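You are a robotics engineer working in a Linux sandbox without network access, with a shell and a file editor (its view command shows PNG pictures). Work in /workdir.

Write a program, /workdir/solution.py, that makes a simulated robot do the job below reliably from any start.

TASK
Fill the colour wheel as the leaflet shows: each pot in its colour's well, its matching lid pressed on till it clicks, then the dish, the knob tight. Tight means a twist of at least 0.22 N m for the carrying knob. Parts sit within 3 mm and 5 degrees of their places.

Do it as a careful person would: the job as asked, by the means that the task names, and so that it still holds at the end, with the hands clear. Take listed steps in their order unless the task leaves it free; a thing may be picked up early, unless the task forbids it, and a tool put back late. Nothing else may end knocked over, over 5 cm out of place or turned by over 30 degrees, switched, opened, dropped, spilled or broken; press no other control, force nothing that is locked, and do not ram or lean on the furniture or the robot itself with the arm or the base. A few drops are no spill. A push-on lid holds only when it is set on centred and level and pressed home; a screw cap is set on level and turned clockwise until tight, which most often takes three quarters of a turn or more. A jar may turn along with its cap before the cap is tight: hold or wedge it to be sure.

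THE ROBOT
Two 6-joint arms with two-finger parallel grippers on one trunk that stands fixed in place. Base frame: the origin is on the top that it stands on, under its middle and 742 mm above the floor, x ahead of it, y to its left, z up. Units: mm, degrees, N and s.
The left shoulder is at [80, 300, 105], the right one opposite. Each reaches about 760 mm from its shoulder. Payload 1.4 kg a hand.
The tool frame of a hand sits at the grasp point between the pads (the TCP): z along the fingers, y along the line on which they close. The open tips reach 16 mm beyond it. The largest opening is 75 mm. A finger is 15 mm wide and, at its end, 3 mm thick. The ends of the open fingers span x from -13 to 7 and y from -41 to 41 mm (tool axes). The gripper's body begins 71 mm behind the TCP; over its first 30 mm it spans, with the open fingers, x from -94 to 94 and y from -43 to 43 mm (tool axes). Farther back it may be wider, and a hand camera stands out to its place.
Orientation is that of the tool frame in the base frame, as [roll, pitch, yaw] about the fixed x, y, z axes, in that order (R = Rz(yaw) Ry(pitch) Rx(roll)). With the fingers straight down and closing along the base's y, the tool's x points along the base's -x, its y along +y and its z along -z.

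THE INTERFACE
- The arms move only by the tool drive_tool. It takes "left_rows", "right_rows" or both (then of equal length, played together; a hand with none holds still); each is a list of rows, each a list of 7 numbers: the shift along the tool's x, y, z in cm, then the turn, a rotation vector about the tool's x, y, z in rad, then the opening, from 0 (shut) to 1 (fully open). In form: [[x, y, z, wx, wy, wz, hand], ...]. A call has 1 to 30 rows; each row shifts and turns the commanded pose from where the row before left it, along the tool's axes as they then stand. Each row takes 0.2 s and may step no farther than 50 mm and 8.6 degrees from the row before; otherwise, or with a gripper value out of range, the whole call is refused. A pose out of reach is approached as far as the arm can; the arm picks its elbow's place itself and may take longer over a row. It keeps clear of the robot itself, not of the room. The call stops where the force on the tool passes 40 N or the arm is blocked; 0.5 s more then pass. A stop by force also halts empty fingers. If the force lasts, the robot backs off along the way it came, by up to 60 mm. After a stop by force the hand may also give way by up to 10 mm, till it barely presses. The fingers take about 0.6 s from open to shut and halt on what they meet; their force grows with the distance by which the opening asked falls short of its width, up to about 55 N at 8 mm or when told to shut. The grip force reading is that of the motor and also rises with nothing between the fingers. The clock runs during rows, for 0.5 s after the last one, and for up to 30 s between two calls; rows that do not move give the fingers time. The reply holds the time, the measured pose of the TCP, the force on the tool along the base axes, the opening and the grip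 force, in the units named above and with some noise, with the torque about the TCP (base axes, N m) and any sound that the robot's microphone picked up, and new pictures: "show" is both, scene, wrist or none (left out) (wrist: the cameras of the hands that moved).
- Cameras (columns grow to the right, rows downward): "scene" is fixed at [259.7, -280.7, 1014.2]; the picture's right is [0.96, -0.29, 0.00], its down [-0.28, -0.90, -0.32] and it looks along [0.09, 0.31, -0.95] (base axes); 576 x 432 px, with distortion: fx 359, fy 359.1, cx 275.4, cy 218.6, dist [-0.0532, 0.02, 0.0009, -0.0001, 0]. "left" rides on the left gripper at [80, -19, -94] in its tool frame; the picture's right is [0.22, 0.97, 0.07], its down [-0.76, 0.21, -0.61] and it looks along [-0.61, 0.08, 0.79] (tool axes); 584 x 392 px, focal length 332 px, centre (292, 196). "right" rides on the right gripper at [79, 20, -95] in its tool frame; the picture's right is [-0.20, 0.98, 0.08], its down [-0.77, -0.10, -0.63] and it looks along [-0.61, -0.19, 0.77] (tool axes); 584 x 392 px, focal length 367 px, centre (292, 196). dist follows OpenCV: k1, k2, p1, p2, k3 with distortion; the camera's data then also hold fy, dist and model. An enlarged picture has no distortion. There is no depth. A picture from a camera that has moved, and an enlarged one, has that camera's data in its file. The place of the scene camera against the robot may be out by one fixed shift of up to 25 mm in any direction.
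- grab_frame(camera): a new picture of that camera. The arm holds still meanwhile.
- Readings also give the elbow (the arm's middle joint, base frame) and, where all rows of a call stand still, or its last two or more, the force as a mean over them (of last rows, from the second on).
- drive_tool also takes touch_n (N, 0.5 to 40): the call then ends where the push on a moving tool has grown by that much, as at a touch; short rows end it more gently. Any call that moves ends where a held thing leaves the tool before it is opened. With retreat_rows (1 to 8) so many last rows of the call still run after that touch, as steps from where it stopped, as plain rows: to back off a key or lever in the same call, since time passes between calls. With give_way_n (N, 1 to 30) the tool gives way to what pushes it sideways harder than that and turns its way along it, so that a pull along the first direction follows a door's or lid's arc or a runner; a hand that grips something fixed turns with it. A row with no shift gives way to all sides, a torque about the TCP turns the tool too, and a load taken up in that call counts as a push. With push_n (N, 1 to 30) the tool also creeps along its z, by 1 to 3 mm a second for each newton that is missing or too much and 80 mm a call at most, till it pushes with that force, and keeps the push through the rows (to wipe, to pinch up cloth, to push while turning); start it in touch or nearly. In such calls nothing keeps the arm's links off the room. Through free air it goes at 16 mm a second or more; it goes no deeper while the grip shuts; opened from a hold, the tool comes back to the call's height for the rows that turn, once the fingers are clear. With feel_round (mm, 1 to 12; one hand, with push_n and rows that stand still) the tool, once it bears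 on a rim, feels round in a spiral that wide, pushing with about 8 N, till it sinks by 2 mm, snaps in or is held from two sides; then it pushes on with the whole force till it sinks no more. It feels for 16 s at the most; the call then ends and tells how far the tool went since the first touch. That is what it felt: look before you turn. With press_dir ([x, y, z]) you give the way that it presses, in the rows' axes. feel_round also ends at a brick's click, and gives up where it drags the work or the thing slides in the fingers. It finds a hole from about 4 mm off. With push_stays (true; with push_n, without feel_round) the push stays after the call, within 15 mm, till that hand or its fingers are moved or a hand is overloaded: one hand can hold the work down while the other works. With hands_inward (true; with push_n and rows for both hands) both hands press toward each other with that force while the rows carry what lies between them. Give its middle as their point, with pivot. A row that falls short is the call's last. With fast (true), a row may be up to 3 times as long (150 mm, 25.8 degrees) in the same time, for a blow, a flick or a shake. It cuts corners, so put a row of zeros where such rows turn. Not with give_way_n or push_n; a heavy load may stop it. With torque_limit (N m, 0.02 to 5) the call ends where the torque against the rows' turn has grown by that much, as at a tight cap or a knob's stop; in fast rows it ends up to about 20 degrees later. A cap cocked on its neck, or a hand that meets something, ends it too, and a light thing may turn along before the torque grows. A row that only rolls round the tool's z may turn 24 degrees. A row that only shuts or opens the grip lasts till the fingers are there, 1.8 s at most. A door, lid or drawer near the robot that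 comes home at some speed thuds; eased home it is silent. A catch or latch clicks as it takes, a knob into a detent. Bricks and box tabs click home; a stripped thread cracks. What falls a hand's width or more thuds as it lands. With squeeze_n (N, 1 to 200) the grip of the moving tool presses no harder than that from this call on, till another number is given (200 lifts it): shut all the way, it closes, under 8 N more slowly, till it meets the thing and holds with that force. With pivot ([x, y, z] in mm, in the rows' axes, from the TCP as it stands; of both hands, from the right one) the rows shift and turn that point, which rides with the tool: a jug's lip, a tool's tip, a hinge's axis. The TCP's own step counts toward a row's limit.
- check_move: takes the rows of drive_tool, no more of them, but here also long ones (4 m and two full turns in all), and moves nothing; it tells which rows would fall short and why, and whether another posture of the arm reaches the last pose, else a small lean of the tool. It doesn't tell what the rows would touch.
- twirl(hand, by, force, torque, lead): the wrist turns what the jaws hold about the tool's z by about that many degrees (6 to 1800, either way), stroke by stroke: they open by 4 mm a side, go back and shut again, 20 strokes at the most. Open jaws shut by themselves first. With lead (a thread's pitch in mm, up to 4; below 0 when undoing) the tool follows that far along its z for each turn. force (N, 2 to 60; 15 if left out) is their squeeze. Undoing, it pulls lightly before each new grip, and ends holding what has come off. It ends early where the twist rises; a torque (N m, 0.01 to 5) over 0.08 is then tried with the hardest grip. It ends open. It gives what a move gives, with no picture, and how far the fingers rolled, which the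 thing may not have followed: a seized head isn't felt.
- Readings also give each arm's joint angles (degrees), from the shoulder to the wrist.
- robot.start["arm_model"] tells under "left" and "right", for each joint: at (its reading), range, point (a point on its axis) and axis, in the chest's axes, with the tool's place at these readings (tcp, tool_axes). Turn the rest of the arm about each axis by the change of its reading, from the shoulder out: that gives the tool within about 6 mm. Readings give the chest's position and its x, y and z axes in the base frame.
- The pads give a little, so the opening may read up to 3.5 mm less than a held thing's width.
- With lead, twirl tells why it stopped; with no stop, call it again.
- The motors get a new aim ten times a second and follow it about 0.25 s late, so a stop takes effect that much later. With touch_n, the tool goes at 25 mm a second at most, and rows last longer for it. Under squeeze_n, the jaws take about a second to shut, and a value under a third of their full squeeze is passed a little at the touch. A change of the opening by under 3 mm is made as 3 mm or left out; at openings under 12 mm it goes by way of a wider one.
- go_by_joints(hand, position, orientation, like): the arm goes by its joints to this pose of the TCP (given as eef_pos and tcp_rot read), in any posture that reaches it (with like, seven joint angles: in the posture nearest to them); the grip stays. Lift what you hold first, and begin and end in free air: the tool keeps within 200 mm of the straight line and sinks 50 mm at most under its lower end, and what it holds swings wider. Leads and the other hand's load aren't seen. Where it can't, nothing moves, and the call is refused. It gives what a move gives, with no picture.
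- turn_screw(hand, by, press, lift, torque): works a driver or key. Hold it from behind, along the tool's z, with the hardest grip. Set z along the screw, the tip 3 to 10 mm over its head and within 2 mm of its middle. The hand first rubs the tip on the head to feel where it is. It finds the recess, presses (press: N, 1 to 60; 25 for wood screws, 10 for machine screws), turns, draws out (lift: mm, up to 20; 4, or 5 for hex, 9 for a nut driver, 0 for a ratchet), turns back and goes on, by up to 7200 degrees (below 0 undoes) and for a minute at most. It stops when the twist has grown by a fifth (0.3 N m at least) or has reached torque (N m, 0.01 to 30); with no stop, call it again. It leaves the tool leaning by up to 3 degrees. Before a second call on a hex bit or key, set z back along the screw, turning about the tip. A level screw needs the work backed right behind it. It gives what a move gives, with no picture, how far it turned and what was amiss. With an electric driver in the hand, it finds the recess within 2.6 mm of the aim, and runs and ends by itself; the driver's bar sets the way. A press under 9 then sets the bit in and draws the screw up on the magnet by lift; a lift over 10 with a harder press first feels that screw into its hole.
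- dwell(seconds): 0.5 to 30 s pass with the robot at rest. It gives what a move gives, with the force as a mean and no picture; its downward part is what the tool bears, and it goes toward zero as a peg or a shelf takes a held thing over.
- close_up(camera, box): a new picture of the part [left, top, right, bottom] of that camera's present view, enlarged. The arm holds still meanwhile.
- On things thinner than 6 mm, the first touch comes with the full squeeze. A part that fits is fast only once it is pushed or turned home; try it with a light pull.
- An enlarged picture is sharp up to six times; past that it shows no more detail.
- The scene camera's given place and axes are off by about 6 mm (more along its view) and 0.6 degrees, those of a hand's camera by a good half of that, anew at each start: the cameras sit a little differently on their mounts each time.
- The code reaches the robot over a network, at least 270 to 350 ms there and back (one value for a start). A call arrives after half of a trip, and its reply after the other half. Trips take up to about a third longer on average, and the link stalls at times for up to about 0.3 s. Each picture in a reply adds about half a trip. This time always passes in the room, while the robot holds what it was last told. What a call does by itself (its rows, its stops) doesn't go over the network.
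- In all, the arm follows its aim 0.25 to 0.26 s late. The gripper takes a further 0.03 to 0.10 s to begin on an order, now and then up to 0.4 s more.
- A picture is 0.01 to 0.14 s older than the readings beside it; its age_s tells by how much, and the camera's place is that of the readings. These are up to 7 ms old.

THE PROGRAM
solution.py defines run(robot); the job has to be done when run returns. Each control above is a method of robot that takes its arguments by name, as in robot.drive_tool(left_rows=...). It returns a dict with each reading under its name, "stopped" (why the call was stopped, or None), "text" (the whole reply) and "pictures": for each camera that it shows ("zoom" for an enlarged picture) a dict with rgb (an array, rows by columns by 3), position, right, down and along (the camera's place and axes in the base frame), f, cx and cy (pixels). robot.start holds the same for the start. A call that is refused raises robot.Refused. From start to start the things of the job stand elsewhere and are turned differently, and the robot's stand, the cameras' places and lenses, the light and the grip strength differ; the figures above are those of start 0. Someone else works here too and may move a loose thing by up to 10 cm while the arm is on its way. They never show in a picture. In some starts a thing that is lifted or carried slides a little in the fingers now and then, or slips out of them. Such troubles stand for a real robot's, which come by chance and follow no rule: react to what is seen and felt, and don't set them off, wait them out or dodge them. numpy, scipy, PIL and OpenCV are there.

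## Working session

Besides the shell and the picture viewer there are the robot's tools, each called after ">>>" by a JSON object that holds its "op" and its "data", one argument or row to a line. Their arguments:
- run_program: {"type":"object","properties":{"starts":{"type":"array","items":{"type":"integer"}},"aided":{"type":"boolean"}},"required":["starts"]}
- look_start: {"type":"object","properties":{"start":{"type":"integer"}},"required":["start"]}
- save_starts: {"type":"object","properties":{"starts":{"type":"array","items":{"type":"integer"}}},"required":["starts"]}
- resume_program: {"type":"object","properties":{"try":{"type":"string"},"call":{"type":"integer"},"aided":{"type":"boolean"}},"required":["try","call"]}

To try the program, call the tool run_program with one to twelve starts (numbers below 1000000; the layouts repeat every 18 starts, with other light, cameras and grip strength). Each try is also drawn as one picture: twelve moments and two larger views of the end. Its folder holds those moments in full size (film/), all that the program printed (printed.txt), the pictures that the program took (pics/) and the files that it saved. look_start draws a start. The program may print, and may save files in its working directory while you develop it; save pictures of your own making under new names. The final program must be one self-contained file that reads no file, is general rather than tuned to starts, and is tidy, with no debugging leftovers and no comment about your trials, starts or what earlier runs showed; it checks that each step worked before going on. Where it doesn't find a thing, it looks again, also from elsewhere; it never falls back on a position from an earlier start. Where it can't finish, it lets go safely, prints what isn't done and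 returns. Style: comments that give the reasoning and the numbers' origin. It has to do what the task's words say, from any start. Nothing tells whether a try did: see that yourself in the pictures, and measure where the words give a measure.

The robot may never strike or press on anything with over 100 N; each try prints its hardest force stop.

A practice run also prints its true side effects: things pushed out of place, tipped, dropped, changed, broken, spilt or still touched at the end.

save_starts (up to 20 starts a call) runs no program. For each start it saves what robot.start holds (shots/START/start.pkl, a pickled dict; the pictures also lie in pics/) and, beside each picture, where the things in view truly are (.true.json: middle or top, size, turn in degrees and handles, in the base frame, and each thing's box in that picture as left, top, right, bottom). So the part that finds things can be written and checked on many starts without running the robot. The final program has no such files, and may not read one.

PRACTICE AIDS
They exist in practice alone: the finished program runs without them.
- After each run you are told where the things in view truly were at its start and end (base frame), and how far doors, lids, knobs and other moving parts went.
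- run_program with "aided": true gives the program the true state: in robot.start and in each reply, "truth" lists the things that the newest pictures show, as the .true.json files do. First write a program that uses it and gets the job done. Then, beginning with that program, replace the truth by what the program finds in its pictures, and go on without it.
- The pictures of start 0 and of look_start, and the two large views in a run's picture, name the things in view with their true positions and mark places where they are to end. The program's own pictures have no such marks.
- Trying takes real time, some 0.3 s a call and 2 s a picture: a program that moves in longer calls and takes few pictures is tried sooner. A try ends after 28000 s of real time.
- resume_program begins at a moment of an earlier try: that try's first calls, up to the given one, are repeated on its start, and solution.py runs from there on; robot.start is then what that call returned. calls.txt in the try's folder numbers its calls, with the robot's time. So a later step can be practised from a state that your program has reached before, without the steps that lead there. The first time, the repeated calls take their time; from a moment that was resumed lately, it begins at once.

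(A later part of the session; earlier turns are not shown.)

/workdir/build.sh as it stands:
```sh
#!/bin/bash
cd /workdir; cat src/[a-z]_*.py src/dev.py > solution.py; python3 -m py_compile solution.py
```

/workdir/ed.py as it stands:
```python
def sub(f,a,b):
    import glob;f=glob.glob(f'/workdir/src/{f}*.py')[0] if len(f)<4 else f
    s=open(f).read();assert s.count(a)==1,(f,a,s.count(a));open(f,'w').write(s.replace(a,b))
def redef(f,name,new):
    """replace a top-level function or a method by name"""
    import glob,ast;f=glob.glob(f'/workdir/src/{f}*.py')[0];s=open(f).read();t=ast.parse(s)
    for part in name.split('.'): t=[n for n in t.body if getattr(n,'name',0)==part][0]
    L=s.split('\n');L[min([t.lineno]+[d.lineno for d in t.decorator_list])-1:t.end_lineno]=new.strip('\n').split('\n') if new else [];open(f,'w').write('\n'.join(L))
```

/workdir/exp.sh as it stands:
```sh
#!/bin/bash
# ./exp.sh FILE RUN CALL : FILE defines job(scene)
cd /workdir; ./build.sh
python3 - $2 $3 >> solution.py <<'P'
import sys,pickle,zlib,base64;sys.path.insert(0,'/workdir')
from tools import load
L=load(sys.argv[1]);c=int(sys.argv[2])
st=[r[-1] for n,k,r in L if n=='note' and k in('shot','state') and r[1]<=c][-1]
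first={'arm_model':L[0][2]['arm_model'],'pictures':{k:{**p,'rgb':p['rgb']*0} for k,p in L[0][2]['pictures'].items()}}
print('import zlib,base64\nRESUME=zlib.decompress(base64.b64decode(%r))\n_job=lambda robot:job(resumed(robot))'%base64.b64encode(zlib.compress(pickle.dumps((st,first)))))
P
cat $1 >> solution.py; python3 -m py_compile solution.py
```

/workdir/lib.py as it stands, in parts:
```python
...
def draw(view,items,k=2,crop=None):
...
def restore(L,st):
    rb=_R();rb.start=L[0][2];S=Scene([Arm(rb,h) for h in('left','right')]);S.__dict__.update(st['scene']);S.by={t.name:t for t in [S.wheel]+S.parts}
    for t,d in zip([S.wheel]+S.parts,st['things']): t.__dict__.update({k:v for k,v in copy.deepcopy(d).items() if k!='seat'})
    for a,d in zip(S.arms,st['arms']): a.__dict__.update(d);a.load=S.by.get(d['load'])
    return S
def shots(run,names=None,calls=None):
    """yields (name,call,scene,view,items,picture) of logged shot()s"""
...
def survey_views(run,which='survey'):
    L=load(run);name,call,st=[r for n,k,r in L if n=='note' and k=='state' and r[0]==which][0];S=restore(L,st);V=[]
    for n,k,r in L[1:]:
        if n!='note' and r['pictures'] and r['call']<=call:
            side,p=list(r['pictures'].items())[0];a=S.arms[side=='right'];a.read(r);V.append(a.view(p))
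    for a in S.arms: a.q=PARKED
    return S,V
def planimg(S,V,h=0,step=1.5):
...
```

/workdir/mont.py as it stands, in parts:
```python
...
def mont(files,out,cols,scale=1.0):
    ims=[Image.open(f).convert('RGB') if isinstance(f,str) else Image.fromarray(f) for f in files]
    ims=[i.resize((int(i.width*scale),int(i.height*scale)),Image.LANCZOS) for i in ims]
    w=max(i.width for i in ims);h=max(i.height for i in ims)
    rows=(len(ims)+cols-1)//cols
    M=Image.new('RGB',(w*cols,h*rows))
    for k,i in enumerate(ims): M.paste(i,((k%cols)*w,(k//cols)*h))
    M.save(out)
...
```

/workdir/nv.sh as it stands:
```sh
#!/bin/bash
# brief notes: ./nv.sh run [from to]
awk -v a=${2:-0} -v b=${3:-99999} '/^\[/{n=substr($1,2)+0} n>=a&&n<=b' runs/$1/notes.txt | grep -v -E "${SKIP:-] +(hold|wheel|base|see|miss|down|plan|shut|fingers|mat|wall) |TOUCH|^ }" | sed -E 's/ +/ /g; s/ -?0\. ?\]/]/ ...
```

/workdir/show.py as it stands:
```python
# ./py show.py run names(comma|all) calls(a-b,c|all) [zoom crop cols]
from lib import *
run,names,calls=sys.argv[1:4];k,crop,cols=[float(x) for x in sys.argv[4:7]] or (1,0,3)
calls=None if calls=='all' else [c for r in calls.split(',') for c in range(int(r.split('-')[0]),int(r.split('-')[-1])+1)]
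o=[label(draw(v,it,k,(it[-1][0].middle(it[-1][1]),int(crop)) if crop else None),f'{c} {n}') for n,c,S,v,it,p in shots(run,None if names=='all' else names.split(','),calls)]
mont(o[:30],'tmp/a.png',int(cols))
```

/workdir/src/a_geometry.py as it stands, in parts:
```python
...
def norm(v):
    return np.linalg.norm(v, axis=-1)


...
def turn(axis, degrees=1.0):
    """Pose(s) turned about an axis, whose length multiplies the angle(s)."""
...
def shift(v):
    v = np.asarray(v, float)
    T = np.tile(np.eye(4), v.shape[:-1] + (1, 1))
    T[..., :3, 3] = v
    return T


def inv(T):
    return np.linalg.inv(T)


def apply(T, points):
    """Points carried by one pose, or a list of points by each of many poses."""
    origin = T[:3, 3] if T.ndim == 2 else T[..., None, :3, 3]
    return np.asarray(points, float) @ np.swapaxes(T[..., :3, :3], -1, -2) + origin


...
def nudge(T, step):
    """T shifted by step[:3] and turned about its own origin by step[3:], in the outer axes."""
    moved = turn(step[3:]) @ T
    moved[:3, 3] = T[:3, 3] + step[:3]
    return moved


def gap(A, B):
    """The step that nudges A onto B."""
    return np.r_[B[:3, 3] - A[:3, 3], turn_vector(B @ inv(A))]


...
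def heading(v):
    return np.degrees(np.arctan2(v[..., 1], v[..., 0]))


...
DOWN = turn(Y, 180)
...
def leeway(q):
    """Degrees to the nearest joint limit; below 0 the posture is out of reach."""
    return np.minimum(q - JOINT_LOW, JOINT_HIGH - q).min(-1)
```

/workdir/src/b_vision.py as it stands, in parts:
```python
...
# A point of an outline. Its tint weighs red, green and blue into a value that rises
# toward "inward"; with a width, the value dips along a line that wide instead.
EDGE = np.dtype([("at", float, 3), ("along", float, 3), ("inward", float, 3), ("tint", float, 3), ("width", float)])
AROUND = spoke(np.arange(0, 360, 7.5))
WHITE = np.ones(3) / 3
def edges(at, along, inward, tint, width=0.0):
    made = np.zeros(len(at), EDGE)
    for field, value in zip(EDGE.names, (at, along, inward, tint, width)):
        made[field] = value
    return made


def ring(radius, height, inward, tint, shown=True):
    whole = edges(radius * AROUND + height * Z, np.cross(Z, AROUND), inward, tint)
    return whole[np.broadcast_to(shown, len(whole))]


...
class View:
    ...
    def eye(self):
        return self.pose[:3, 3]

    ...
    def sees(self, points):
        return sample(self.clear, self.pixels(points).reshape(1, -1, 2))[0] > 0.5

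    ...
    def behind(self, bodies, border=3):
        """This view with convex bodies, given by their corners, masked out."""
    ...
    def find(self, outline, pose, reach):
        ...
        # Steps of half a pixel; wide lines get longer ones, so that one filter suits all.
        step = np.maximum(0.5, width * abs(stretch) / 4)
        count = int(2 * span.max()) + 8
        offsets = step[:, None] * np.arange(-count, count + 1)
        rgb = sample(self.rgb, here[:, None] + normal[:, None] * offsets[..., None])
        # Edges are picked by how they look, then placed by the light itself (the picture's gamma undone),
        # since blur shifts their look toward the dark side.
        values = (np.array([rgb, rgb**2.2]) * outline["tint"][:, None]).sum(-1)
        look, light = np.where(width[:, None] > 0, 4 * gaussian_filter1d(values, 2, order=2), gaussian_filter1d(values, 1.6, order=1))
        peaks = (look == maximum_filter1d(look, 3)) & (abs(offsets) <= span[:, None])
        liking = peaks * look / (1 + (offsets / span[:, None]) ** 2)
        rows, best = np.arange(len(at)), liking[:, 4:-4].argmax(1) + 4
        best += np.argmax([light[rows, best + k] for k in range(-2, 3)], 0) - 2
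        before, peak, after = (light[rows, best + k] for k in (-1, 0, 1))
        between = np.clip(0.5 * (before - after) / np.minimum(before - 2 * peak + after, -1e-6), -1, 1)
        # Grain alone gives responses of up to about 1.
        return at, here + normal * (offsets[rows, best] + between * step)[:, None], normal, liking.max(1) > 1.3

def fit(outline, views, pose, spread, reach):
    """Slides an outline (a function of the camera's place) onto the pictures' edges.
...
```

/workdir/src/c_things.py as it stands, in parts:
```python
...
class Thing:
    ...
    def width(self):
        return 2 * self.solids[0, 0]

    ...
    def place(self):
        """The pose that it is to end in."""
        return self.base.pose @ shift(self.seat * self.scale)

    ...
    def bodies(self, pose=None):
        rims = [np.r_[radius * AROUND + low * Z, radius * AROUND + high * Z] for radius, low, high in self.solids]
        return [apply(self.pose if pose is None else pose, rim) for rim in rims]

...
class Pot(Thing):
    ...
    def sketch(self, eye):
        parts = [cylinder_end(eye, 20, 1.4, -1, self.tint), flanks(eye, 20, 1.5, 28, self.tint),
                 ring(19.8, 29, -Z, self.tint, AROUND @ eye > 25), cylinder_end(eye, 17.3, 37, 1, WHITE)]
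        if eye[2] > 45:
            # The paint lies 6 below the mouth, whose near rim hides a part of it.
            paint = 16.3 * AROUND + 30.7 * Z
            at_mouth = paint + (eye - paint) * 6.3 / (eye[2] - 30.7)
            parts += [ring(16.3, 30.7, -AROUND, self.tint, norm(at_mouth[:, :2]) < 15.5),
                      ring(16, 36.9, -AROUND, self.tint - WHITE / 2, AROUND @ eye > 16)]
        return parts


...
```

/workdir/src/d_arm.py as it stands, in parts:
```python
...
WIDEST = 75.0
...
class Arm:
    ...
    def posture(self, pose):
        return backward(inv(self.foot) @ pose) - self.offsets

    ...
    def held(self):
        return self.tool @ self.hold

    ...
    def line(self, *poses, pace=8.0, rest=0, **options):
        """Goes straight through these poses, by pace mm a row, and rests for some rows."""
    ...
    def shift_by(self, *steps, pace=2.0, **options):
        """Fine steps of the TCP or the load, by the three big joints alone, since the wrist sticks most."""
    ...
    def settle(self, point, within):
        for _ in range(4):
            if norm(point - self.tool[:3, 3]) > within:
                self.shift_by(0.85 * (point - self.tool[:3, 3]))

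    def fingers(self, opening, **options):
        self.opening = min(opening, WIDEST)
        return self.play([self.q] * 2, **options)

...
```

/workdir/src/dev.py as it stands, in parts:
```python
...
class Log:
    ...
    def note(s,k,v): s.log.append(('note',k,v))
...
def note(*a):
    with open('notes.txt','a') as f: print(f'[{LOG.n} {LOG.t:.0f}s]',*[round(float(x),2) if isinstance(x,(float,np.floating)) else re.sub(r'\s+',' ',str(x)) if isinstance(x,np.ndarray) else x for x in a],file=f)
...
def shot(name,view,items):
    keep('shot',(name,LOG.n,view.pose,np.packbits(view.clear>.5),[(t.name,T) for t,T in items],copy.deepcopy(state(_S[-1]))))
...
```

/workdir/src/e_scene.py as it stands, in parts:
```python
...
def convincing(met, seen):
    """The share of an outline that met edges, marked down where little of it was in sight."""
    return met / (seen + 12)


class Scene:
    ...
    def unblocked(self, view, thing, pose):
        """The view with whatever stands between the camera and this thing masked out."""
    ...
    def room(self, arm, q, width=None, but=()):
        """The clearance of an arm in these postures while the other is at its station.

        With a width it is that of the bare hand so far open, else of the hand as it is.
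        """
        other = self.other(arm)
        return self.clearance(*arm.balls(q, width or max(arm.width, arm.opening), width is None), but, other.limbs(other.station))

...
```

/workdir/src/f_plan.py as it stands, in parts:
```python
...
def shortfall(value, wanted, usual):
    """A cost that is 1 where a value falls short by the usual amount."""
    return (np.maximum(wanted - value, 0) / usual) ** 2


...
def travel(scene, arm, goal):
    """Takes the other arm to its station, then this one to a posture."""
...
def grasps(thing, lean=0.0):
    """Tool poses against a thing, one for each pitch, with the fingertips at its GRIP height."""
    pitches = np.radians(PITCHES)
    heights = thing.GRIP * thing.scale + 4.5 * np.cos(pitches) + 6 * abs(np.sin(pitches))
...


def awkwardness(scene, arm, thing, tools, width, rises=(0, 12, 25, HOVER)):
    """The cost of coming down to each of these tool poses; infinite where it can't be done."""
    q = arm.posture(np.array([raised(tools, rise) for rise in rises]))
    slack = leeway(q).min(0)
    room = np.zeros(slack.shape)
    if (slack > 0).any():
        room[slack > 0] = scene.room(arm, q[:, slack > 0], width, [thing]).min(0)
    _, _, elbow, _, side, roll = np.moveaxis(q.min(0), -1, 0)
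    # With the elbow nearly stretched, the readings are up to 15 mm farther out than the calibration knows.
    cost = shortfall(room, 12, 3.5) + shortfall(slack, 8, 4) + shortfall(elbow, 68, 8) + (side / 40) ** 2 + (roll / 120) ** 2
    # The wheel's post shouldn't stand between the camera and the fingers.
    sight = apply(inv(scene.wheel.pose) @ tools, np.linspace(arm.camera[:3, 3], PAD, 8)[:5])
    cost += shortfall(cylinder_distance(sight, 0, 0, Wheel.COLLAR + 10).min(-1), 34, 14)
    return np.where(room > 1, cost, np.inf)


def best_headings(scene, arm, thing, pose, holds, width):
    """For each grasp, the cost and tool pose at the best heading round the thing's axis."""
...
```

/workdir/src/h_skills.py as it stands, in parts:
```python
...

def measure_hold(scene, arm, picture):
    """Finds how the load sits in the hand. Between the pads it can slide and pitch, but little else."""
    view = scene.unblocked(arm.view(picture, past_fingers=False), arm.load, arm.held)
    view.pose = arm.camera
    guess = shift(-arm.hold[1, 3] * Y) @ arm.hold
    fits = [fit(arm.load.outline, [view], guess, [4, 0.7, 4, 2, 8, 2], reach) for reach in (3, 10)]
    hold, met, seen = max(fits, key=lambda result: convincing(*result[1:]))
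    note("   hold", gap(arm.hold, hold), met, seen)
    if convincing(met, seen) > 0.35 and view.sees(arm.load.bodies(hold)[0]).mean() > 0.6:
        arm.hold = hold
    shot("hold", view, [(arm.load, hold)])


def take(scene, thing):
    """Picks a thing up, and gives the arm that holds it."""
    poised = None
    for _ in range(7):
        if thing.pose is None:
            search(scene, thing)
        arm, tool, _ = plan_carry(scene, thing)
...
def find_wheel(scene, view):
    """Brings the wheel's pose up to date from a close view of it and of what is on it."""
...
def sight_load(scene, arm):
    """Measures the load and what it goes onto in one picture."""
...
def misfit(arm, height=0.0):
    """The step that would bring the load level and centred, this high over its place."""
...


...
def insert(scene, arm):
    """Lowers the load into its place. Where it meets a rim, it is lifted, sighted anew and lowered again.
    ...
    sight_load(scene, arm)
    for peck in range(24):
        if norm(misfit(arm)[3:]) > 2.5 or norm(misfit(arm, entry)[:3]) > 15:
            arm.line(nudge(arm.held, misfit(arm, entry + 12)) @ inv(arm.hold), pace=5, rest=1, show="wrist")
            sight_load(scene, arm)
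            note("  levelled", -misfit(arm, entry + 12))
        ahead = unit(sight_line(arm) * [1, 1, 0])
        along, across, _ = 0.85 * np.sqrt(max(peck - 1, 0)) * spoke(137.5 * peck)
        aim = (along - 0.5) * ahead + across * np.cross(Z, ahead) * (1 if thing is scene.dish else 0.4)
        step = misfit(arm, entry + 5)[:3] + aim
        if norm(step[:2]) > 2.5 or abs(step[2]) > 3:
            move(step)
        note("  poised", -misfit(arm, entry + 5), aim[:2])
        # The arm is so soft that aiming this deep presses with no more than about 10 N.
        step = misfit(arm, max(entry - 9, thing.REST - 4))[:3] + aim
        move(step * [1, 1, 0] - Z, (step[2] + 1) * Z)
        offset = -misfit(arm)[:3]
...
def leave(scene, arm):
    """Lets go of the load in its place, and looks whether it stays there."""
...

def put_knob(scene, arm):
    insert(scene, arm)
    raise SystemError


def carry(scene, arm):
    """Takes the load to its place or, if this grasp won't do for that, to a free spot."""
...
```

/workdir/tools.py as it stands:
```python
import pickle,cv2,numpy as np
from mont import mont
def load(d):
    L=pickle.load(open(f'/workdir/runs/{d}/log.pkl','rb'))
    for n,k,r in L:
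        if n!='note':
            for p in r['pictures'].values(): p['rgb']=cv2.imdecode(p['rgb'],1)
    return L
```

View /workdir/tmp/a.png

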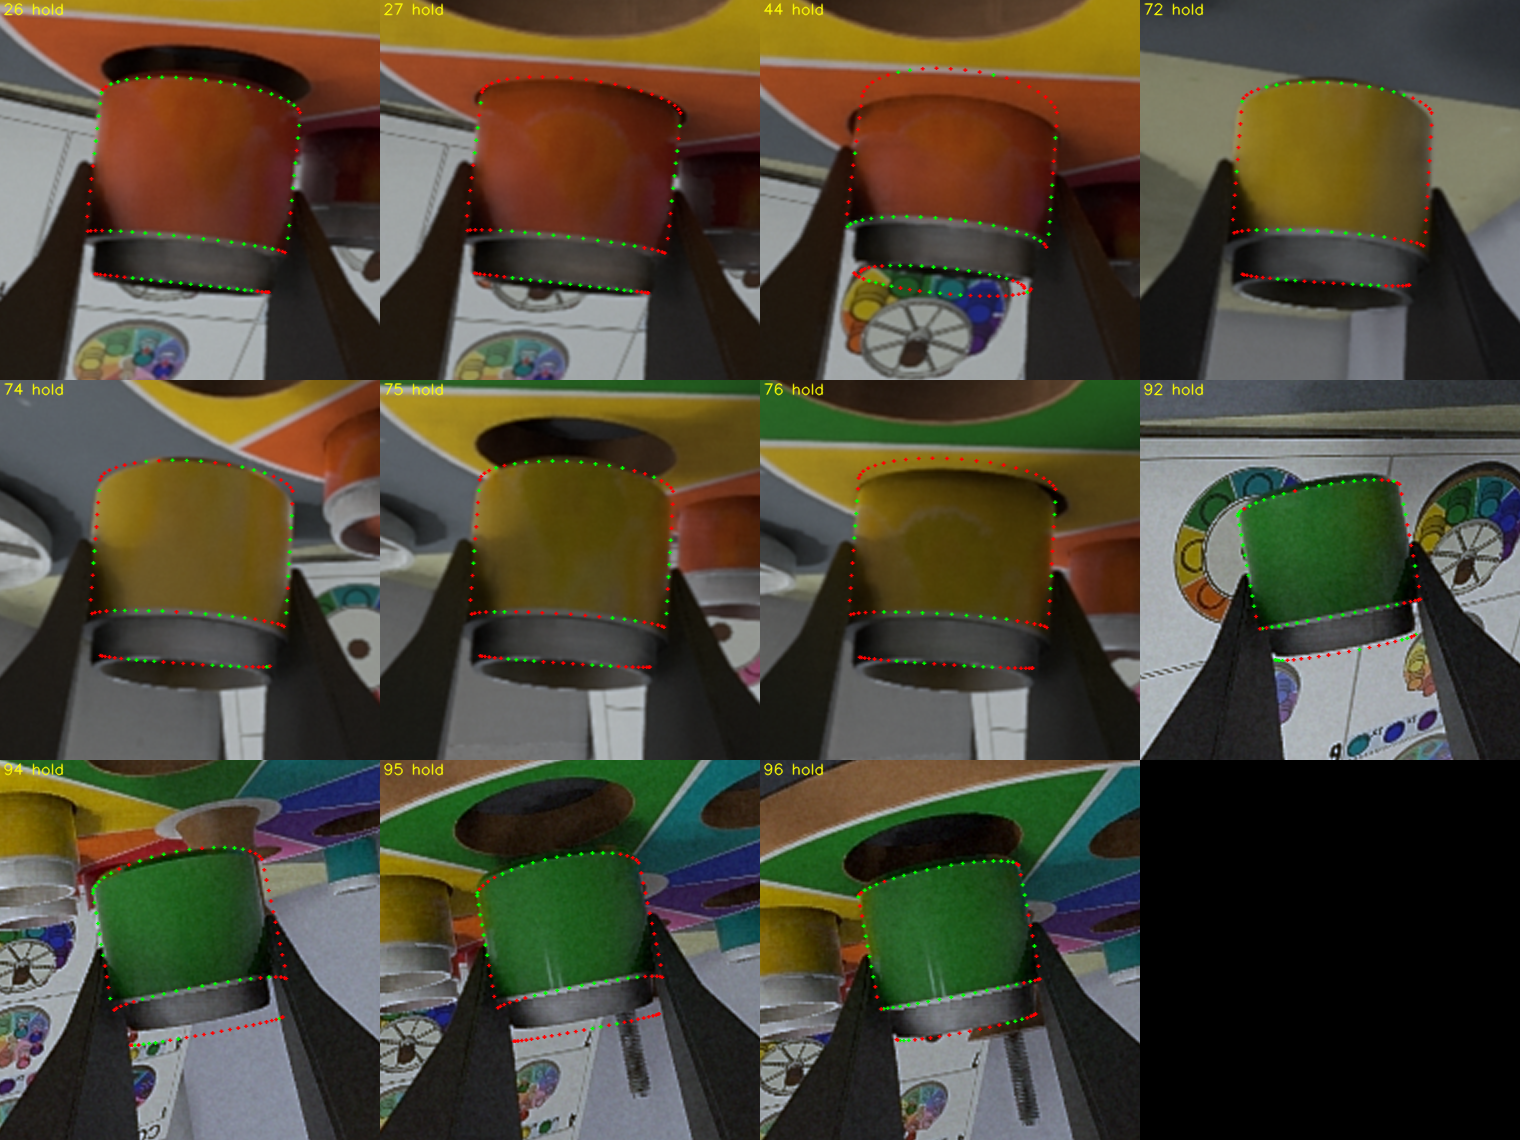

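```bash
cd /workdir && cat > tmp/e1.py <<'E'
from ed import *
sub('b_','''# toward "inward"; with a width, the value dips along a line that wide instead.
''','''# toward "inward"; with a width, the value dips along a line that wide instead, and
# with EITHER_WAY for a width, it may rise or fall.
EITHER_WAY = -1.0
''')
sub('b_','''def ring(radius, height, inward, tint, shown=True):
    whole = edges(radius * AROUND + height * Z, np.cross(Z, AROUND), inward, tint)''','''def ring(radius, height, inward, tint, shown=True, width=0.0):
    whole = edges(radius * AROUND + height * Z, np.cross(Z, AROUND), inward, tint, width)''')
redef('b_','cylinder_end','''
def cylinder_end(eye, radius, height, facing, tint, width=0.0):
    """The arc of a cylinder's silhouette at its end that faces up (1) or down (-1)."""
    near = AROUND @ eye > radius
    if (eye[2] - height) * facing > 0:
        return ring(radius, height, -AROUND, tint, ~near, width)
    return ring(radius, height, -facing * Z, tint, near, width)
''')
sub('b_','''        look, light = np.where(width[:, None] > 0, 4 * gaussian_filter1d(values, 2, order=2), gaussian_filter1d(values, 1.6, order=1))
''','''        rises = np.where(width[:, None] > 0, 4 * gaussian_filter1d(values, 2, order=2), gaussian_filter1d(values, 1.6, order=1))
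        look, light = np.where(width[:, None] == EITHER_WAY, abs(rises), rises)
''')
sub('c_','cylinder_end(eye, 17.3, 37, 1, WHITE)','cylinder_end(eye, 17.3, 37, 1, WHITE, EITHER_WAY)')
redef('h_','measure_hold','''
def measure_hold(scene, arm, picture):
    """Finds how the load sits in the hand. Between the pads it can slide and pitch, but little else.

    As a rule it has stayed put, and the picture only refines what is known.
    """
    view = scene.unblocked(arm.view(picture, past_fingers=False), arm.load, arm.held)
    view.pose = arm.camera
    guess = shift(-arm.hold[1, 3] * Y) @ arm.hold
    fits = [fit(arm.load.outline, [view], guess, [0.7, 0.3, 0.7, 0.3, 0.4, 0.3], 3)]
    fits += [fit(arm.load.outline, [view], nudge(guess, np.r_[0, 0, 0, pitch * Y]), [4, 0.7, 4, 2, 8, 2], reach)
             for pitch, reach in ((0, 3), (0, 10), (-12, 8), (12, 8))]
    merits = [convincing(met, seen) - 0.1 * (k > 0) for k, (_, met, seen) in enumerate(fits)]
    hold = fits[np.argmax(merits)][0]
    note("   hold", gap(arm.hold, hold), np.argmax(merits), np.round(merits, 2).tolist())
    if max(merits) > 0.35 and view.sees(arm.load.bodies(hold)[0]).mean() > 0.6:
        arm.hold = hold
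    shot("hold", view, [(arm.load, hold)])
''')
sub('f_','shortfall(elbow, 68, 8)','shortfall(elbow, 63, 8)')
E
./py tmp/e1.py; cat > exp/p2.py <<'E'
def job(S):
    a=S.arms[0];t=a.load
    for xy,pitch in [((0,260),10),((60,230),34),((-60,260),18),((110,250),26)]:
      for rep in range(2):
        p=np.r_[xy,110.];h=heading(p-a.foot[:3,3]);T=shift(p)@turn(Z,h)@turn(Y,-pitch)@DOWN
        travel(S,a,a.posture(shift(40*Z+25*Y*(1-2*rep))@T));a.line(shift(15*Z)@T);a.line(T,pace=5,rest=1)
        B=turn(Z,-h)[:3,:3];out=[]
        def mv(*steps,**k):
            p0=a.held[:3,3];a.shift_by(*steps,**k);out.append(B@(a.held[:3,3]-p0-sum(steps)))
        mv((T-a.tool)[:3,3]-7*Z)
        for k in range(3):
            s=(T-a.tool)[:3,3]-21*Z;mv(s*[1,1,0]-Z,(s[2]+1)*Z);out[-1]=np.r_[out[-1],(B@s)[0]]
            if k<2: mv((2-s[2])*Z,pace=5)
        note('X',pitch,*out)
E
./exp.sh exp/p2.py 022_start10 77
```

```text
(no output)
```

>>> {"op": "resume_program", "data": {
  "try": "022_start10",
  "call": 77
}}

```text
start 10: the program ran to its end; ended at 403 s after 58 calls; force stops 0; side effects: cw pot red is still touched; picture: runs/025_start10/film.png
truly, at the start (base frame, mm): red paint pot middle [331.0, 268.0, 22.0], turned -77.0 degrees; orange paint pot middle [310.0, 305.0, 22.0], turned -178.0 degrees; yellow paint pot middle [592.0, 368.0, 22.0], turned 160.0 degrees; green paint pot middle [636.0, -65.0, 22.0], turned -78.0 degrees; teal paint pot middle [604.0, 297.0, 22.0], turned 24.0 degrees; purple paint pot middle [368.0, 451.0, 22.0], turned 110.0 degrees; pink paint pot middle [539.0, 365.0, 22.0], turned -172.0 degrees; mixing dish middle [589.0, -218.0, 16.0], turned -138.0 degrees; red pot lid middle [475.0, -73.0, 11.0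], turned -83.0 degrees; green pot lid middle [314.0, -295.0, 7.0], turned 4.0 degrees; teal pot lid middle [388.0, -318.0, 11.0], turned -162.0 degrees; blue pot lid middle [325.0, 131.0, 11.0], turned 147.0 degrees; purple pot lid middle [325.0, 43.0, 11.0], turned 125.0 degrees; pink pot lid middle [447.0, -299.0, 11.0], turned 62.0 degrees; carrying knob middle [459.0, 387.0, 18.0], turned -76.0 degrees; wheel base middle [491.0, 71.0, 53.0], turned -87.0 degrees
truly, at the end (base frame, mm): red paint pot middle [591.0, 324.0, 107.0], turned -29.0 degrees; orange paint pot middle [310.0, 305.0, 22.0], turned -178.0 degrees; yellow paint pot middle [592.0, 368.0, 22.0], turned 160.0 degrees; teal paint pot middle [604.0, 297.0, 22.0], turned 24.0 degrees; blue paint pot middle [581.0, 436.0, 22.0], turned 62.0 degrees; purple paint pot middle [368.0, 451.0, 22.0], turned 110.0 degrees; pink paint pot middle [539.0, 365.0, 22.0], turned -172.0 degrees; mixing dish middle [589.0, -218.0, 16.0], turned -138.0 degrees; red pot lid middle [475.0, -73.0, 11.0], turned -83.0 degrees; orange pot lid middle [342.0, -80.0, 11.0], turned -40.0 degrees; yellow pot lid middle [334.0, -149.0, 11.0], turned -30.0 degrees; green pot lid middle [314.0, -295.0, 7.0], turned 4.0 degrees; teal pot lid middle [388.0, -318.0, 11.0], turned -162.0 degrees; blue pot lid middle [325.0, 131.0, 11.0], turned 147.0 degrees; purple pot lid middle [325.0, 43.0, 11.0], turned 125.0 degrees; pink pot lid middle [447.0, -299.0, 11.0], turned 62.0 degrees
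CRASH                                                  ~~~~~~^^^^^^^^^^^^^^^^^
  File "solution.py", line 679, in line
    raise Trouble("a pose is out of reach")
<run_path>.Trouble: a pose is out of reach
```

```bash
cd /workdir && r=$(ls runs | tail -1); cat runs/$r/notes.txt
```

```text
[0 270s] resumed [-0. 0. 0. -0. 0. 0.]
[0 270s] resumed [-0.1 -0.1 0.2 -0.1 0.2 -0.1]
[1 276s]     > left hand out of reach, approached as far as the arm can: row 19 (row 19: joint 4 at its end (1 is at the shoulder); short by 3.0 mm and 2.0 degrees)
[1 276s]   off by [ 0. -7.4 11.5 -7. -3.9 -5.2]
[2 277s]     > left hand out of reach, approached as far as the arm can: row 2 (row 2: joint 4 at its end (1 is at the shoulder); short by 4.0 mm and 2.0 degrees)
[10 294s] X 10 [ 0.7 -0.6 -0. ] [ 0.7 0.6 -0.6 -1.3] [-0.7 -0.5 -2.5] [-0.1 -0. 3.9 -0.1] [ 1.5 -0. -3.4] [ 0.4 1.1 3. -1.2]
[11 296s]     > left hand out of reach, approached as far as the arm can: row 4 (row 4: joint 4 at its end (1 is at the shoulder); short by 8.0 mm and 0.0 degrees)
[11 296s]   off by [ 1.2 -1.5 8.8 -6.4 -0.1 -1.4]
[12 297s]     > left hand out of reach, approached as far as the arm can: row 2 (row 2: joint 4 at its end (1 is at the shoulder); short by 15.0 mm and 0.0 degrees)
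[20 315s] X 10 [-0.5 -0. 2.5] [ 0.2 -0.1 -0. 0.1] [ 4. 1.1 -3.5] [-2. -0.9 4.1 -4.1] [ 0.6 0.1 -2.5] [ 1.5 -0.8 2.1 1.4]
[29 336s] X 34 [ 1.7 -0.6 3.3] [ 0.5 0.8 -1.3 -1.7] [ 0.5 -0.9 -1.9] [-2. 1.8 2.2 -1.1] [ 0.7 -0.6 -1.2] [-0.3 0. -0. 1.4]
[38 357s] X 34 [ 1.6 -0.8 1.3] [-1.6 0.1 -4.2 -2.2] [1.2 2.1 0.1] [-0.1 -1.8 2.3 0.2] [ 2. -0.2 -3.4] [-2.3 -0.5 2.6 -1.8]
[47 378s] X 18 [ 0.6 1. -0.1] [ 1.1 -0.2 -1.4 -1.2] [ 2.1 0.1 -0. ] [-2.4 -0.1 0.1 -3.1] [2.7 0.3 0.1] [-4. -0. 0.5 -0.1]
[56 396s] X 18 [-0.7 0.3 -1. ] [ 0.7 -0.7 -1.2 -0.3] [ 1.6 -0.4 -2.1] [-2.6 0.8 2.6 -2.3] [ 2. -0.2 -2.3] [-2.4 0.1 2.4 0.8]
[58 402s] Traceback (most recent call last):
  File "solution.py", line 1619, in run
    try: _job(LOG)
         ~~~~^^^^^
  File "solution.py", line 1627, in <lambda>
    _job=lambda robot:job(resumed(robot))
                      ~~~^^^^^^^^^^^^^^^^
  File "solution.py", line 1633, in job
    travel(S,a,a.posture(shift(40*Z+25*Y*(1-2*rep))@T));a.line(shift(15*Z)@T);a.line(T,pace=5,rest=1)
                                                                              ~~~~~~^^^^^^^^^^^^^^^^^
  File "solution.py", line 679, in line
    raise Trouble("a pose is out of reach")
<run_path>.Trouble: a pose is out of reach

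[58 402s] cpu 2.38
```

```bash
cd /workdir && ./py tmp/s31.py 022_start10 463 700 | sed 's/true//; s/ \+/ /g; s/\[ /[/g' | awk 'NR%12==2 || $1>672' | awk '/pitch/{printf "\n%s\n",$0;next}{printf "%s |",$0}' | head -c 3000; echo; ./nv.sh 022_start10 443 460; ./py show.py 022_start10 hold,base 468,676,689 2 190 3
```

```text
[443 1064s] take knob left [ 14. 15. 114. 21. -6. -9.] pitch 34.0 lean 0.0
[448 1074s] > the held thing left the tool
[448 1074s] TROUBLE the knob slipped out
[457 1099s] take knob left [ 14. 16. 112. 21. -7. -10.] pitch 34.0 lean 0.0
```

View /workdir/tmp/a.png

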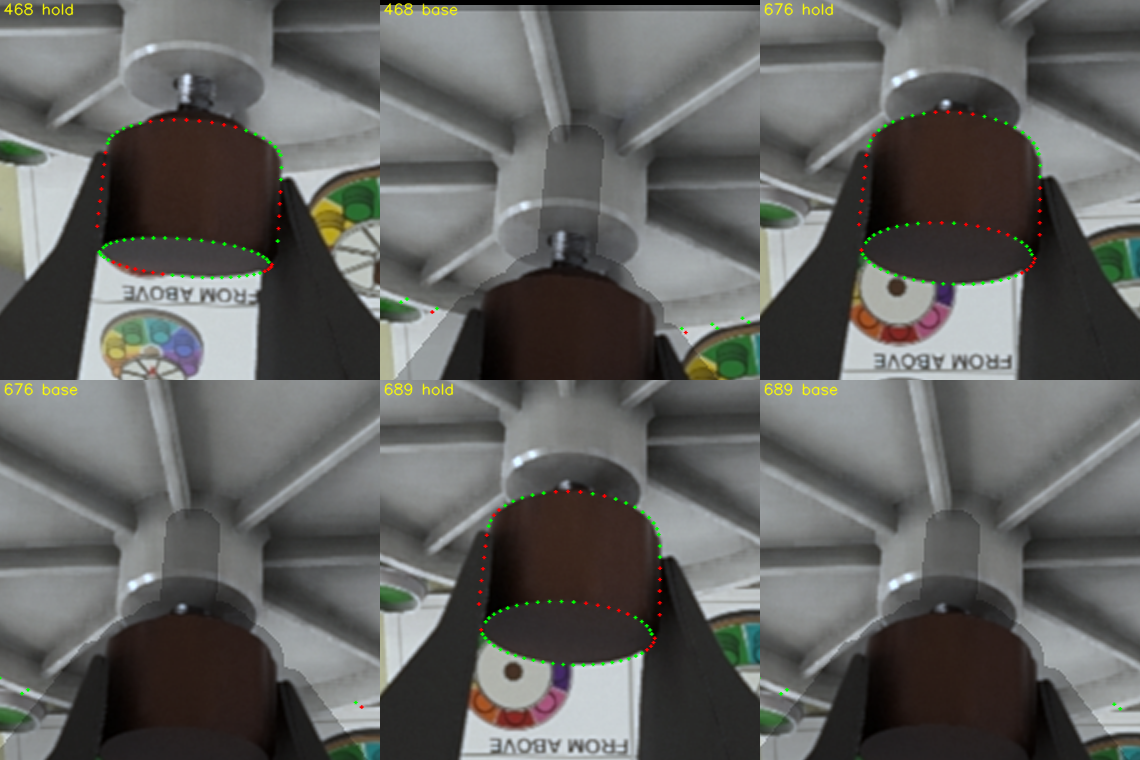

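```bash
cd /workdir && cat > tmp/s32.py <<'E'
from lib import *
L=load('022_start10')
for n,k,r in L:
    if n!='note' and r['call'] in (464,468,676,689): print(r['call'],[(t['name'],t['centre']) for t in r['truth'] if 'pot' not in t['name']],len(r['truth']))
o=[]
for run,calls in (('022_start10',[464,466,440]),('021_start24',[293,295,279])):
  for n,c,S,v,it,p in shots(run,['base','check'],calls):
    t,T=it[0];s=t.scale;v.clear[:]=1
    o.append(draw(v,[apply(T,s*np.r_[15.3*AROUND[::2]+23.4*Z,4*AROUND[::6]+32.6*Z])],4,(apply(T,23*Z),240)))
mont(o,'tmp/a.png',3)
E
./py tmp/s32.py; grep -E "^\[(46[3-9]|47[0-9]) .* (wheel|base)" runs/022_start10/notes.txt | head -14
```

```text
464 [('mixing dish', [491.0, 70.0, 82.0])] 16
468 [('mixing dish', [491.0, 70.0, 82.0])] 16
676 [('mixing dish', [491.0, 70.0, 82.0])] 16
689 [('mixing dish', [491.0, 70.0, 82.0])] 16
[465 1115s]    wheel [-0. -1.8 0.7 -0.2 -0.1 0.8] 0.79
[465 1115s]    base [ 0. 0.1 -0. -0.1 0. -0. ] 0.77
[466 1117s]    wheel [ 1.3 1.8 1.1 -0.3 -0.2 -0.2] 0.71
[466 1117s]    base [ 0. 0.1 -0. -0.2 -0. -0. ] 0.69
[467 1119s]    wheel [-0.2 -0.1 1. -0.3 -0.2 -0. ] 0.72
[467 1119s]    base [ 0. 0.1 -0. -0.2 -0. -0. ] 0.71
[468 1122s]    wheel [-0.4 -0.1 1.1 -0.3 -0.1 -0.2] 0.73
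[468 1122s]    base [ 0. 0.1 -0. -0.2 -0. -0. ] 0.71
[469 1123s]    wheel [-0.1 -0. 1.8 -0.3 -0.2 -0. ] 0.74
[469 1123s]    base [ 0. 0.1 -0. -0.2 -0. -0. ] 0.72
[470 1126s]    wheel [-0.6 -1.3 1.2 -0.2 -0.1 -0.1] 0.71
[470 1126s]    base [ 0. 0.1 -0.1 -0.2 -0.1 0. ] 0.69
[471 1127s]    wheel [-0.6 -0.7 1.1 -0.2 -0. -0. ] 0.7
[471 1127s]    base [ 0. 0.1 -0.1 -0.2 -0.1 0. ] 0.69
```

View /workdir/tmp/a.png

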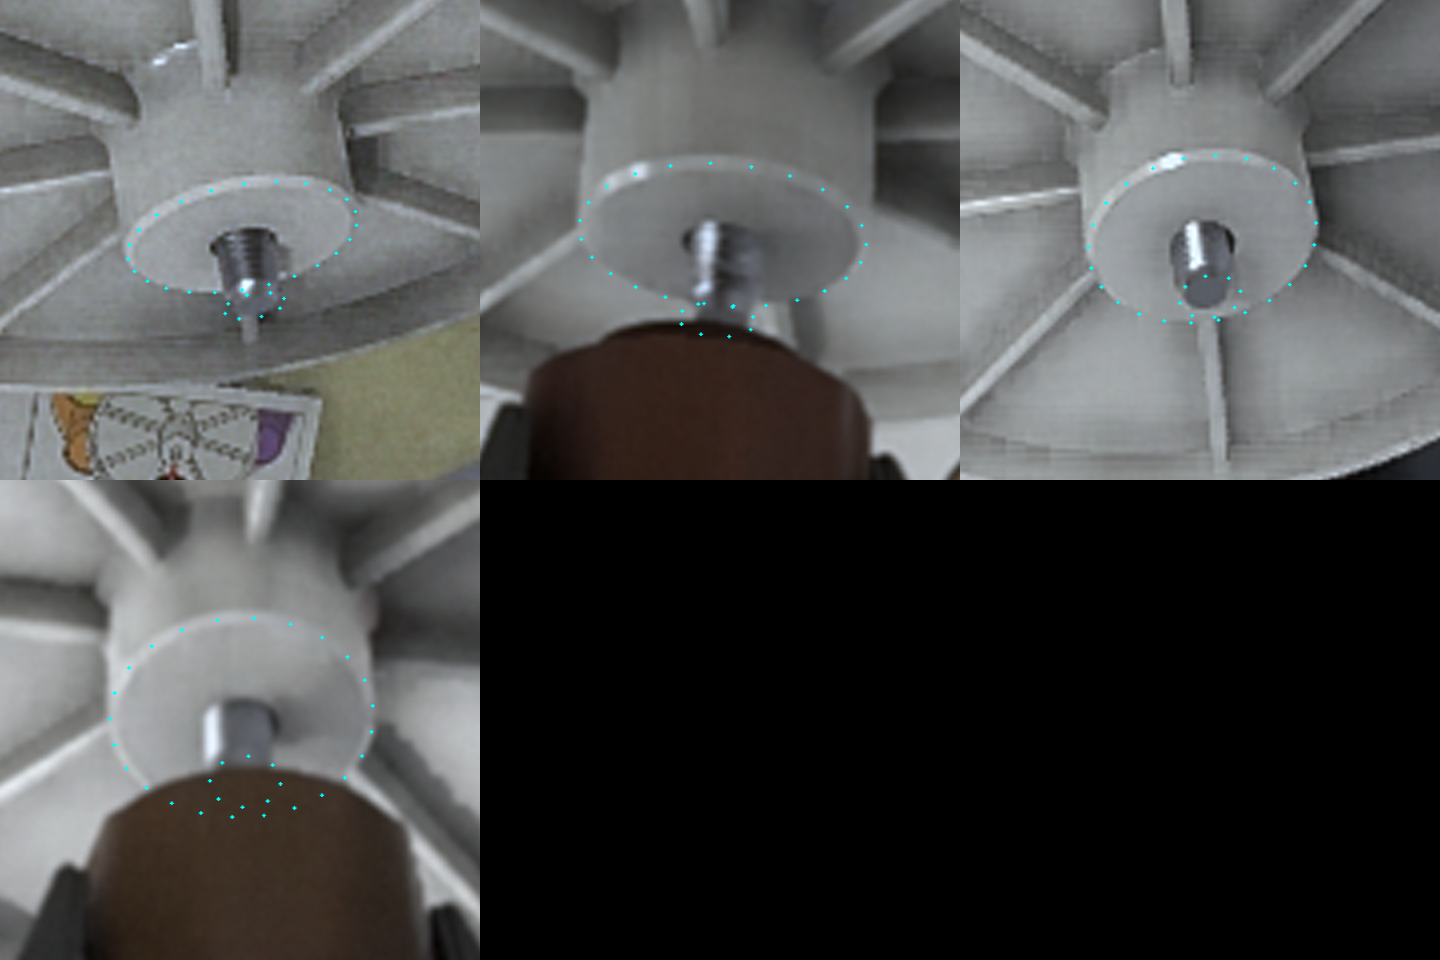

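```bash
cd /workdir && cat >> lib.py <<'E'
def at(run,call):
    L=load(run);return restore(L,[r[-1] for n,k,r in L if n=='note' and k in('shot','state') and r[1]<=call][-1])
E
cat > tmp/s32.py <<'E'
from lib import *
S=at('022_start24',389);t=S.knob
print(t.pose,t.merit,S.wall,S.mat_half)
for a in S.arms:
    for P in (t.pose,t.place): print(best_headings(S,a,t,P,grasps(t),t.width+10)[0])
S,V=survey_views('022_start24');mont([planimg(S,V)],'tmp/a.png',1)
E
./py tmp/s32.py
```

```text
[[  0.52  -0.5    0.69 122.51]
 [ -0.48   0.5    0.72 155.97]
 [ -0.71  -0.71   0.01  20.88]
 [  0.     0.     0.     1.  ]] 0.7102702702702703 422.0 [179. 388.]
[inf inf inf inf inf inf inf inf inf inf inf]
[2.2  1.98 2.81  inf 3.77 1.   1.   1.   1.   1.   1.  ]
[inf inf inf inf inf inf inf inf inf inf inf]
[2.17 1.89 2.5   inf 5.98 0.25 1.01 1.01 1.01 1.01 1.01]
```

View /workdir/tmp/a.png

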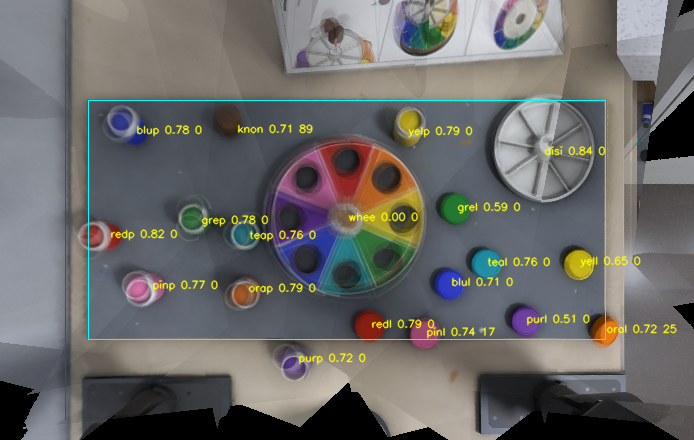

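```bash
cd /workdir && cat > tmp/e1.py <<'E'
from ed import *
sub('h_','(along - 0.5) * ahead','along * ahead')
redef('h_','put_knob','''
def arc(scene, arm, tool, way):
    """Tool poses as far round the knob as the arm can go, anticlockwise (1) or clockwise (-1)."""
    hub = shift(scene.knob.place[:3, 3])
    tools = hub @ turn(Z, way * 3.9 * np.arange(1, 30)) @ inv(hub) @ tool
    postures = arm.posture(tools)
    free = (leeway(postures) > 4) & (postures[:, 2] > 50) & (scene.room(arm, postures, WIDEST, [scene.knob]) > 3)
    free[:4] = True
    return tools[:np.argmin(np.r_[free, False])]


def put_knob(scene, arm):
    knob = arm.load
    insert(scene, arm)
    grasp = shift(knob.REST * Z) @ inv(arm.hold)
    for stroke in range(14):
        start, tools = arm.tool, arc(scene, arm, shift(-Z) @ arm.tool, -1)
        reply = arm.line(*tools, torque_limit=0.3, show="wrist")
        note("  stroke", len(tools) * 4, gap(start, arm.tool)[5], -misfit(arm), arm.force, np.array(reply[arm.side + "_torque"]) * 10, arm.width)
        note("  truth", [(t["name"][-4:], t["centre"], t["yaw"]) for t in reply.get("truth", []) if t["name"][-4:] in ("knob", "dish", "base")])
        sight_load(scene, arm)
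        note("  seen", -misfit(arm))
        if reply["stopped"]:
            scene.stops = getattr(scene, "stops", 0) + 1
            if scene.stops == 3:
                break
        arm.load = None
        arm.fingers(WIDEST)
        arm.line(*arc(scene, arm, arm.tool, 1), rest=1, show="wrist")
        find_wheel(scene, arm.look().behind(knob.bodies(knob.place)))
        tool = knob.place @ grasp
        tool = knob.place @ turn(Z, heading(arm.tool[:3, 1]) - heading(tool[:3, 1])) @ grasp
        note("  back", gap(tool, arm.tool))
        arm.line(tool, rest=1)
        arm.settle(tool[:3, 3], 2)
        arm.fingers(0)
        note("  again", gap(tool, arm.tool), arm.width)
        arm.load, arm.hold = knob, inv(arm.tool) @ knob.place @ shift(knob.REST * Z)
    leave(scene, arm)
''')
E
./py tmp/e1.py; cat > exp/p3.py <<'E'
def job(S):
    a=S.arms[0];a.fingers(0,squeeze_n=200);carry(S,a)
E
./exp.sh exp/p3.py 021_start24 292
```

```text
(no output)
```

>>> {"op": "resume_program", "data": {
  "try": "021_start24",
  "call": 292,
  "aided": true
}}

```text
start 24: the program ran to its end; ended at 844 s after 44 calls; force stops 0; side effects: cw knob is still touched; picture: runs/026_start24/film.png
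truly, at the start (base frame, mm): red paint pot middle [315.0, 363.0, 23.0], turned -23.0 degrees; orange paint pot middle [234.0, 160.0, 23.0], turned 65.0 degrees; yellow paint pot middle [466.0, -81.0, 23.0], turned 89.0 degrees; green paint pot middle [337.0, 231.0, 23.0], turned 42.0 degrees; teal paint pot middle [314.0, 160.0, 23.0], turned -59.0 degrees; blue paint pot middle [470.0, 324.0, 23.0], turned -85.0 degrees; purple paint pot middle [130.0, 87.0, 11.0], turned -173.0 degrees; pink paint pot middle [239.0, 301.0, 23.0], turned 69.0 degrees; mixing dish middle [436.0, -284.0, 16.0], turned -147.0 degrees; red pot lid middle [178.0, -23.0, 11.0], turned -89.0 degrees; orange pot lid middle [170.0, -374.0, 8.0], turned 147.0 degrees; yellow pot lid middle [271.0, -337.0, 11.0], turned -101.0 degrees; green pot lid middle [350.0, -153.0, 11.0], turned 56.0 degrees; teal pot lid middle [269.0, -197.0, 11.0], turned 177.0 degrees; blue pot lid middle [239.0, -143.0, 11.0], turned -65.0 degrees; purple pot lid middle [185.0, -254.0, 11.0], turned -150.0 degrees
truly, at the end (base frame, mm): red paint pot middle [421.0, 9.0, 39.0], turned -62.0 degrees; yellow paint pot middle [339.0, -72.0, 39.0], turned 95.0 degrees; green paint pot middle [337.0, 231.0, 23.0], turned 42.0 degrees; teal paint pot middle [257.0, 10.0, 39.0], turned -88.0 degrees; blue paint pot middle [470.0, 324.0, 23.0], turned -85.0 degrees; purple paint pot middle [130.0, 87.0, 11.0], turned -173.0 degrees; mixing dish middle [339.0, 11.0, 85.0], turned -95.0 degrees; red pot lid middle [421.0, 9.0, 58.0], turned -51.0 degrees; orange pot lid middle [169.0, -375.0, 8.0], turned 147.0 degrees; yellow pot lid middle [339.0, -72.0, 58.0], turned -47.0 degrees; green pot lid middle [350.0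, -153.0, 11.0], turned 56.0 degrees; teal pot lid middle [257.0, 10.0, 58.0], turned -157.0 degrees; blue pot lid middle [239.0, -143.0, 11.0], turned -65.0 degrees; purple pot lid middle [185.0, -254.0, 11.0], turned -150.0 degrees; carrying knob middle [339.0, 10.0, 117.0], turned -32.0 degrees; wheel base middle [339.0, 10.0, 55.0], turned -91.0 degrees
CRASH ob
    insert(scene, arm)
    ~~~~~~^^^^^^^^^^^^
  File "solution.py", line 1470, in insert
    raise Trouble(f"the {thing.name} stuck on its way in")
<run_path>.Trouble: the knob stuck on its way in
```

```bash
cd /workdir && r=$(ls runs | tail -1); SKIP="] +(hold|wheel|base|see|levelled|poised) " ./nv.sh $r | tail -90
```

```text
[0 738s] resumed [-0. 0. -0. 0. 0.]
[0 738s] resumed [-0.1 0.1 -0.1 0.1 0.1]
[1 740s] plan knob held cost 1.0 direct 1.0 stops 1
[1 740s] put knob final [-48. 23. 77. 62. 2. -2.]
[6 752s] peck 0 [ 1.3 -0.7 9.5 2.7 1.1] u 1.49 seen [ 0.2 0.2 10.9] [-2.3 3. 13.4]
[8 758s] peck 1 [-0.8 0.1 7.8 2.9 1.4] u -0.66 seen [-0.3 -0.3 7.2] [-3.2 3.8 7.8]
[11 765s] peck 2 [-0.9 0.1 7.9 3.6 1.9] u -0.81 seen [-0.3 -0.4 7.1] [-2.2 2.1 12.4]
[13 770s] peck 3 [ 0.4 -1.2 8.8 3.3 1.5] u 1.09 seen [-0.4 -0.5 9.9] [ 0.4 -0.2 14.4]
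[16 778s] peck 4 [-1.3 0.5 8.1 3.9 2.] u -1.3 seen [-0.2 -0.3 6.8] [-4.3 3.6 11.6]
[20 787s] peck 5 [ 1.7 -2.1 8.5 1.6 1.6] u 2.69 seen [-0.3 -0.4 11. ] [-2.4 3.7 15.6]
[23 794s] peck 6 [ 0.6 0.8 9. 2.2 2.2] u -0.02 seen [0.7 0.8 9. ] [-2.6 2.3 9.5]
[25 799s] peck 7 [-0.9 -0.1 7.9 2.3 2.7] u -0.65 seen [-0.4 -0.5 7.2] [-4.1 3.5 6.8]
[28 807s] peck 8 [ 4.5 -4. 8.8 3.1 4.2] u 5.96 seen [-0.1 -0.1 14.2] [-1.1 1. 15.9]
[32 817s] peck 9 [ 0.7 0.8 9.8 1.7 1.2] u -0.01 seen [0.7 0.8 9.8] [-2.8 4.4 16.9]
[35 824s] peck 10 [ 0. -1.4 9.7 1.8 1.2] u 0.93 seen [-0.7 -0.8 10.3] [-4.4 3.4 12.1]
[38 832s] peck 11 [ 1.8 -1. 9.8 1.8 1.2] u 2.06 seen [ 0.3 0.3 11.2] [-2.8 1.6 17.6]
[41 839s] peck 12 [-2.8 2. 7.5 1.6 0.9] u -3.43 seen [-0.2 -0.2 5. ] [-4.5 5.8 9.3]
[42 840s] > TOUCH
[42 840s] lowered [-2.8 2.3 8.6 1.6 0.9] [-2.1 1.7 0.6]
[43 842s] > TOUCH
[43 842s] lowered [-2.8 2.2 8.8 1.6 0.9] [-2.7 3.3 -2. ]
[44 843s] > TOUCH
[44 843s] lowered [-2.8 2.3 8.9 1.5 0.9] [-1.4 0.8 -0.2]
[44 843s] Traceback (most recent call last):
 File "solution.py", line 1654, in run
 try: _job(LOG)
 ~~~~^^^^^
 File "solution.py", line 1662, in <lambda>
 _job=lambda robot:job(resumed(robot))
 ~~~^^^^^^^^^^^^^^^^
 File "solution.py", line 1664, in job
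 a=S.arms[0];a.fingers(0,squeeze_n=200);carry(S,a)
 ~~~~~^^^^^
 File "solution.py", line 1571, in carry
 {Pot: put_pot, Lid: put_lid, Dish: put_dish, Knob: put_knob}[type(thing)](scene, arm)
 ~~~~~~~~~~~~~~~~~~~~~~~~~~~~~~~~~~~~~~~~~~~~~~~~~~~~~~~~~~~~~~~~~~~~~~~~~^^^^^^^^^^^^
 File "solution.py", line 1535, in put_knob
 insert(scene, arm)
 ~~~~~~^^^^^^^^^^^^
 File "solution.py", line 1470, in insert
 raise Trouble(f"the {thing.name} stuck on its way in")
<run_path>.Trouble: the knob stuck on its way in

[44 843s] cpu 8.23
```

```bash
cd /workdir && ./py tmp/s31.py 026_start24 0 700 | sed 's/true//; s/ \+/ /g; s/\[ /[/g' | grep -E "^ (6|8|11|13|16|20|23|25|28|32|35|38|41|44) "; cat > tmp/s32.py <<'E'
from lib import *
for run,calls in (('026_start24',[6,8,11,13,16,20,23,25,41]),('021_start24',range(296,307)),('020_start2',range(0,400)),('019_start2',range(0,400))):
  L=load(run);last=None
  for n,k,r in L:
    if n!='note' and r['call'] in calls and 'truth' in r:
        d={t['name']:t for t in r['truth']}
        if 'carrying knob' in d and 'wheel base' in d:
            K,W=d['carrying knob'],d['wheel base'];o=np.array(K['centre'])-W['centre']
            if norm(o[:2])<10 and o[2]<66: print(run,r['call'],o,K['size'],W['size'],K['yaw'],[x for x in k if 'rows' not in x])
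print(K)
E
./py tmp/s32.py;  ./py show.py 026_start24 hold 6,8,11,16,25,41 4 240 3
```

```text
Traceback (most recent call last):
  File "/workdir/tmp/s32.py", line 10, in <module>
    print(K)
          ^
NameError: name 'K' is not defined. Did you mean: 'k'?
```

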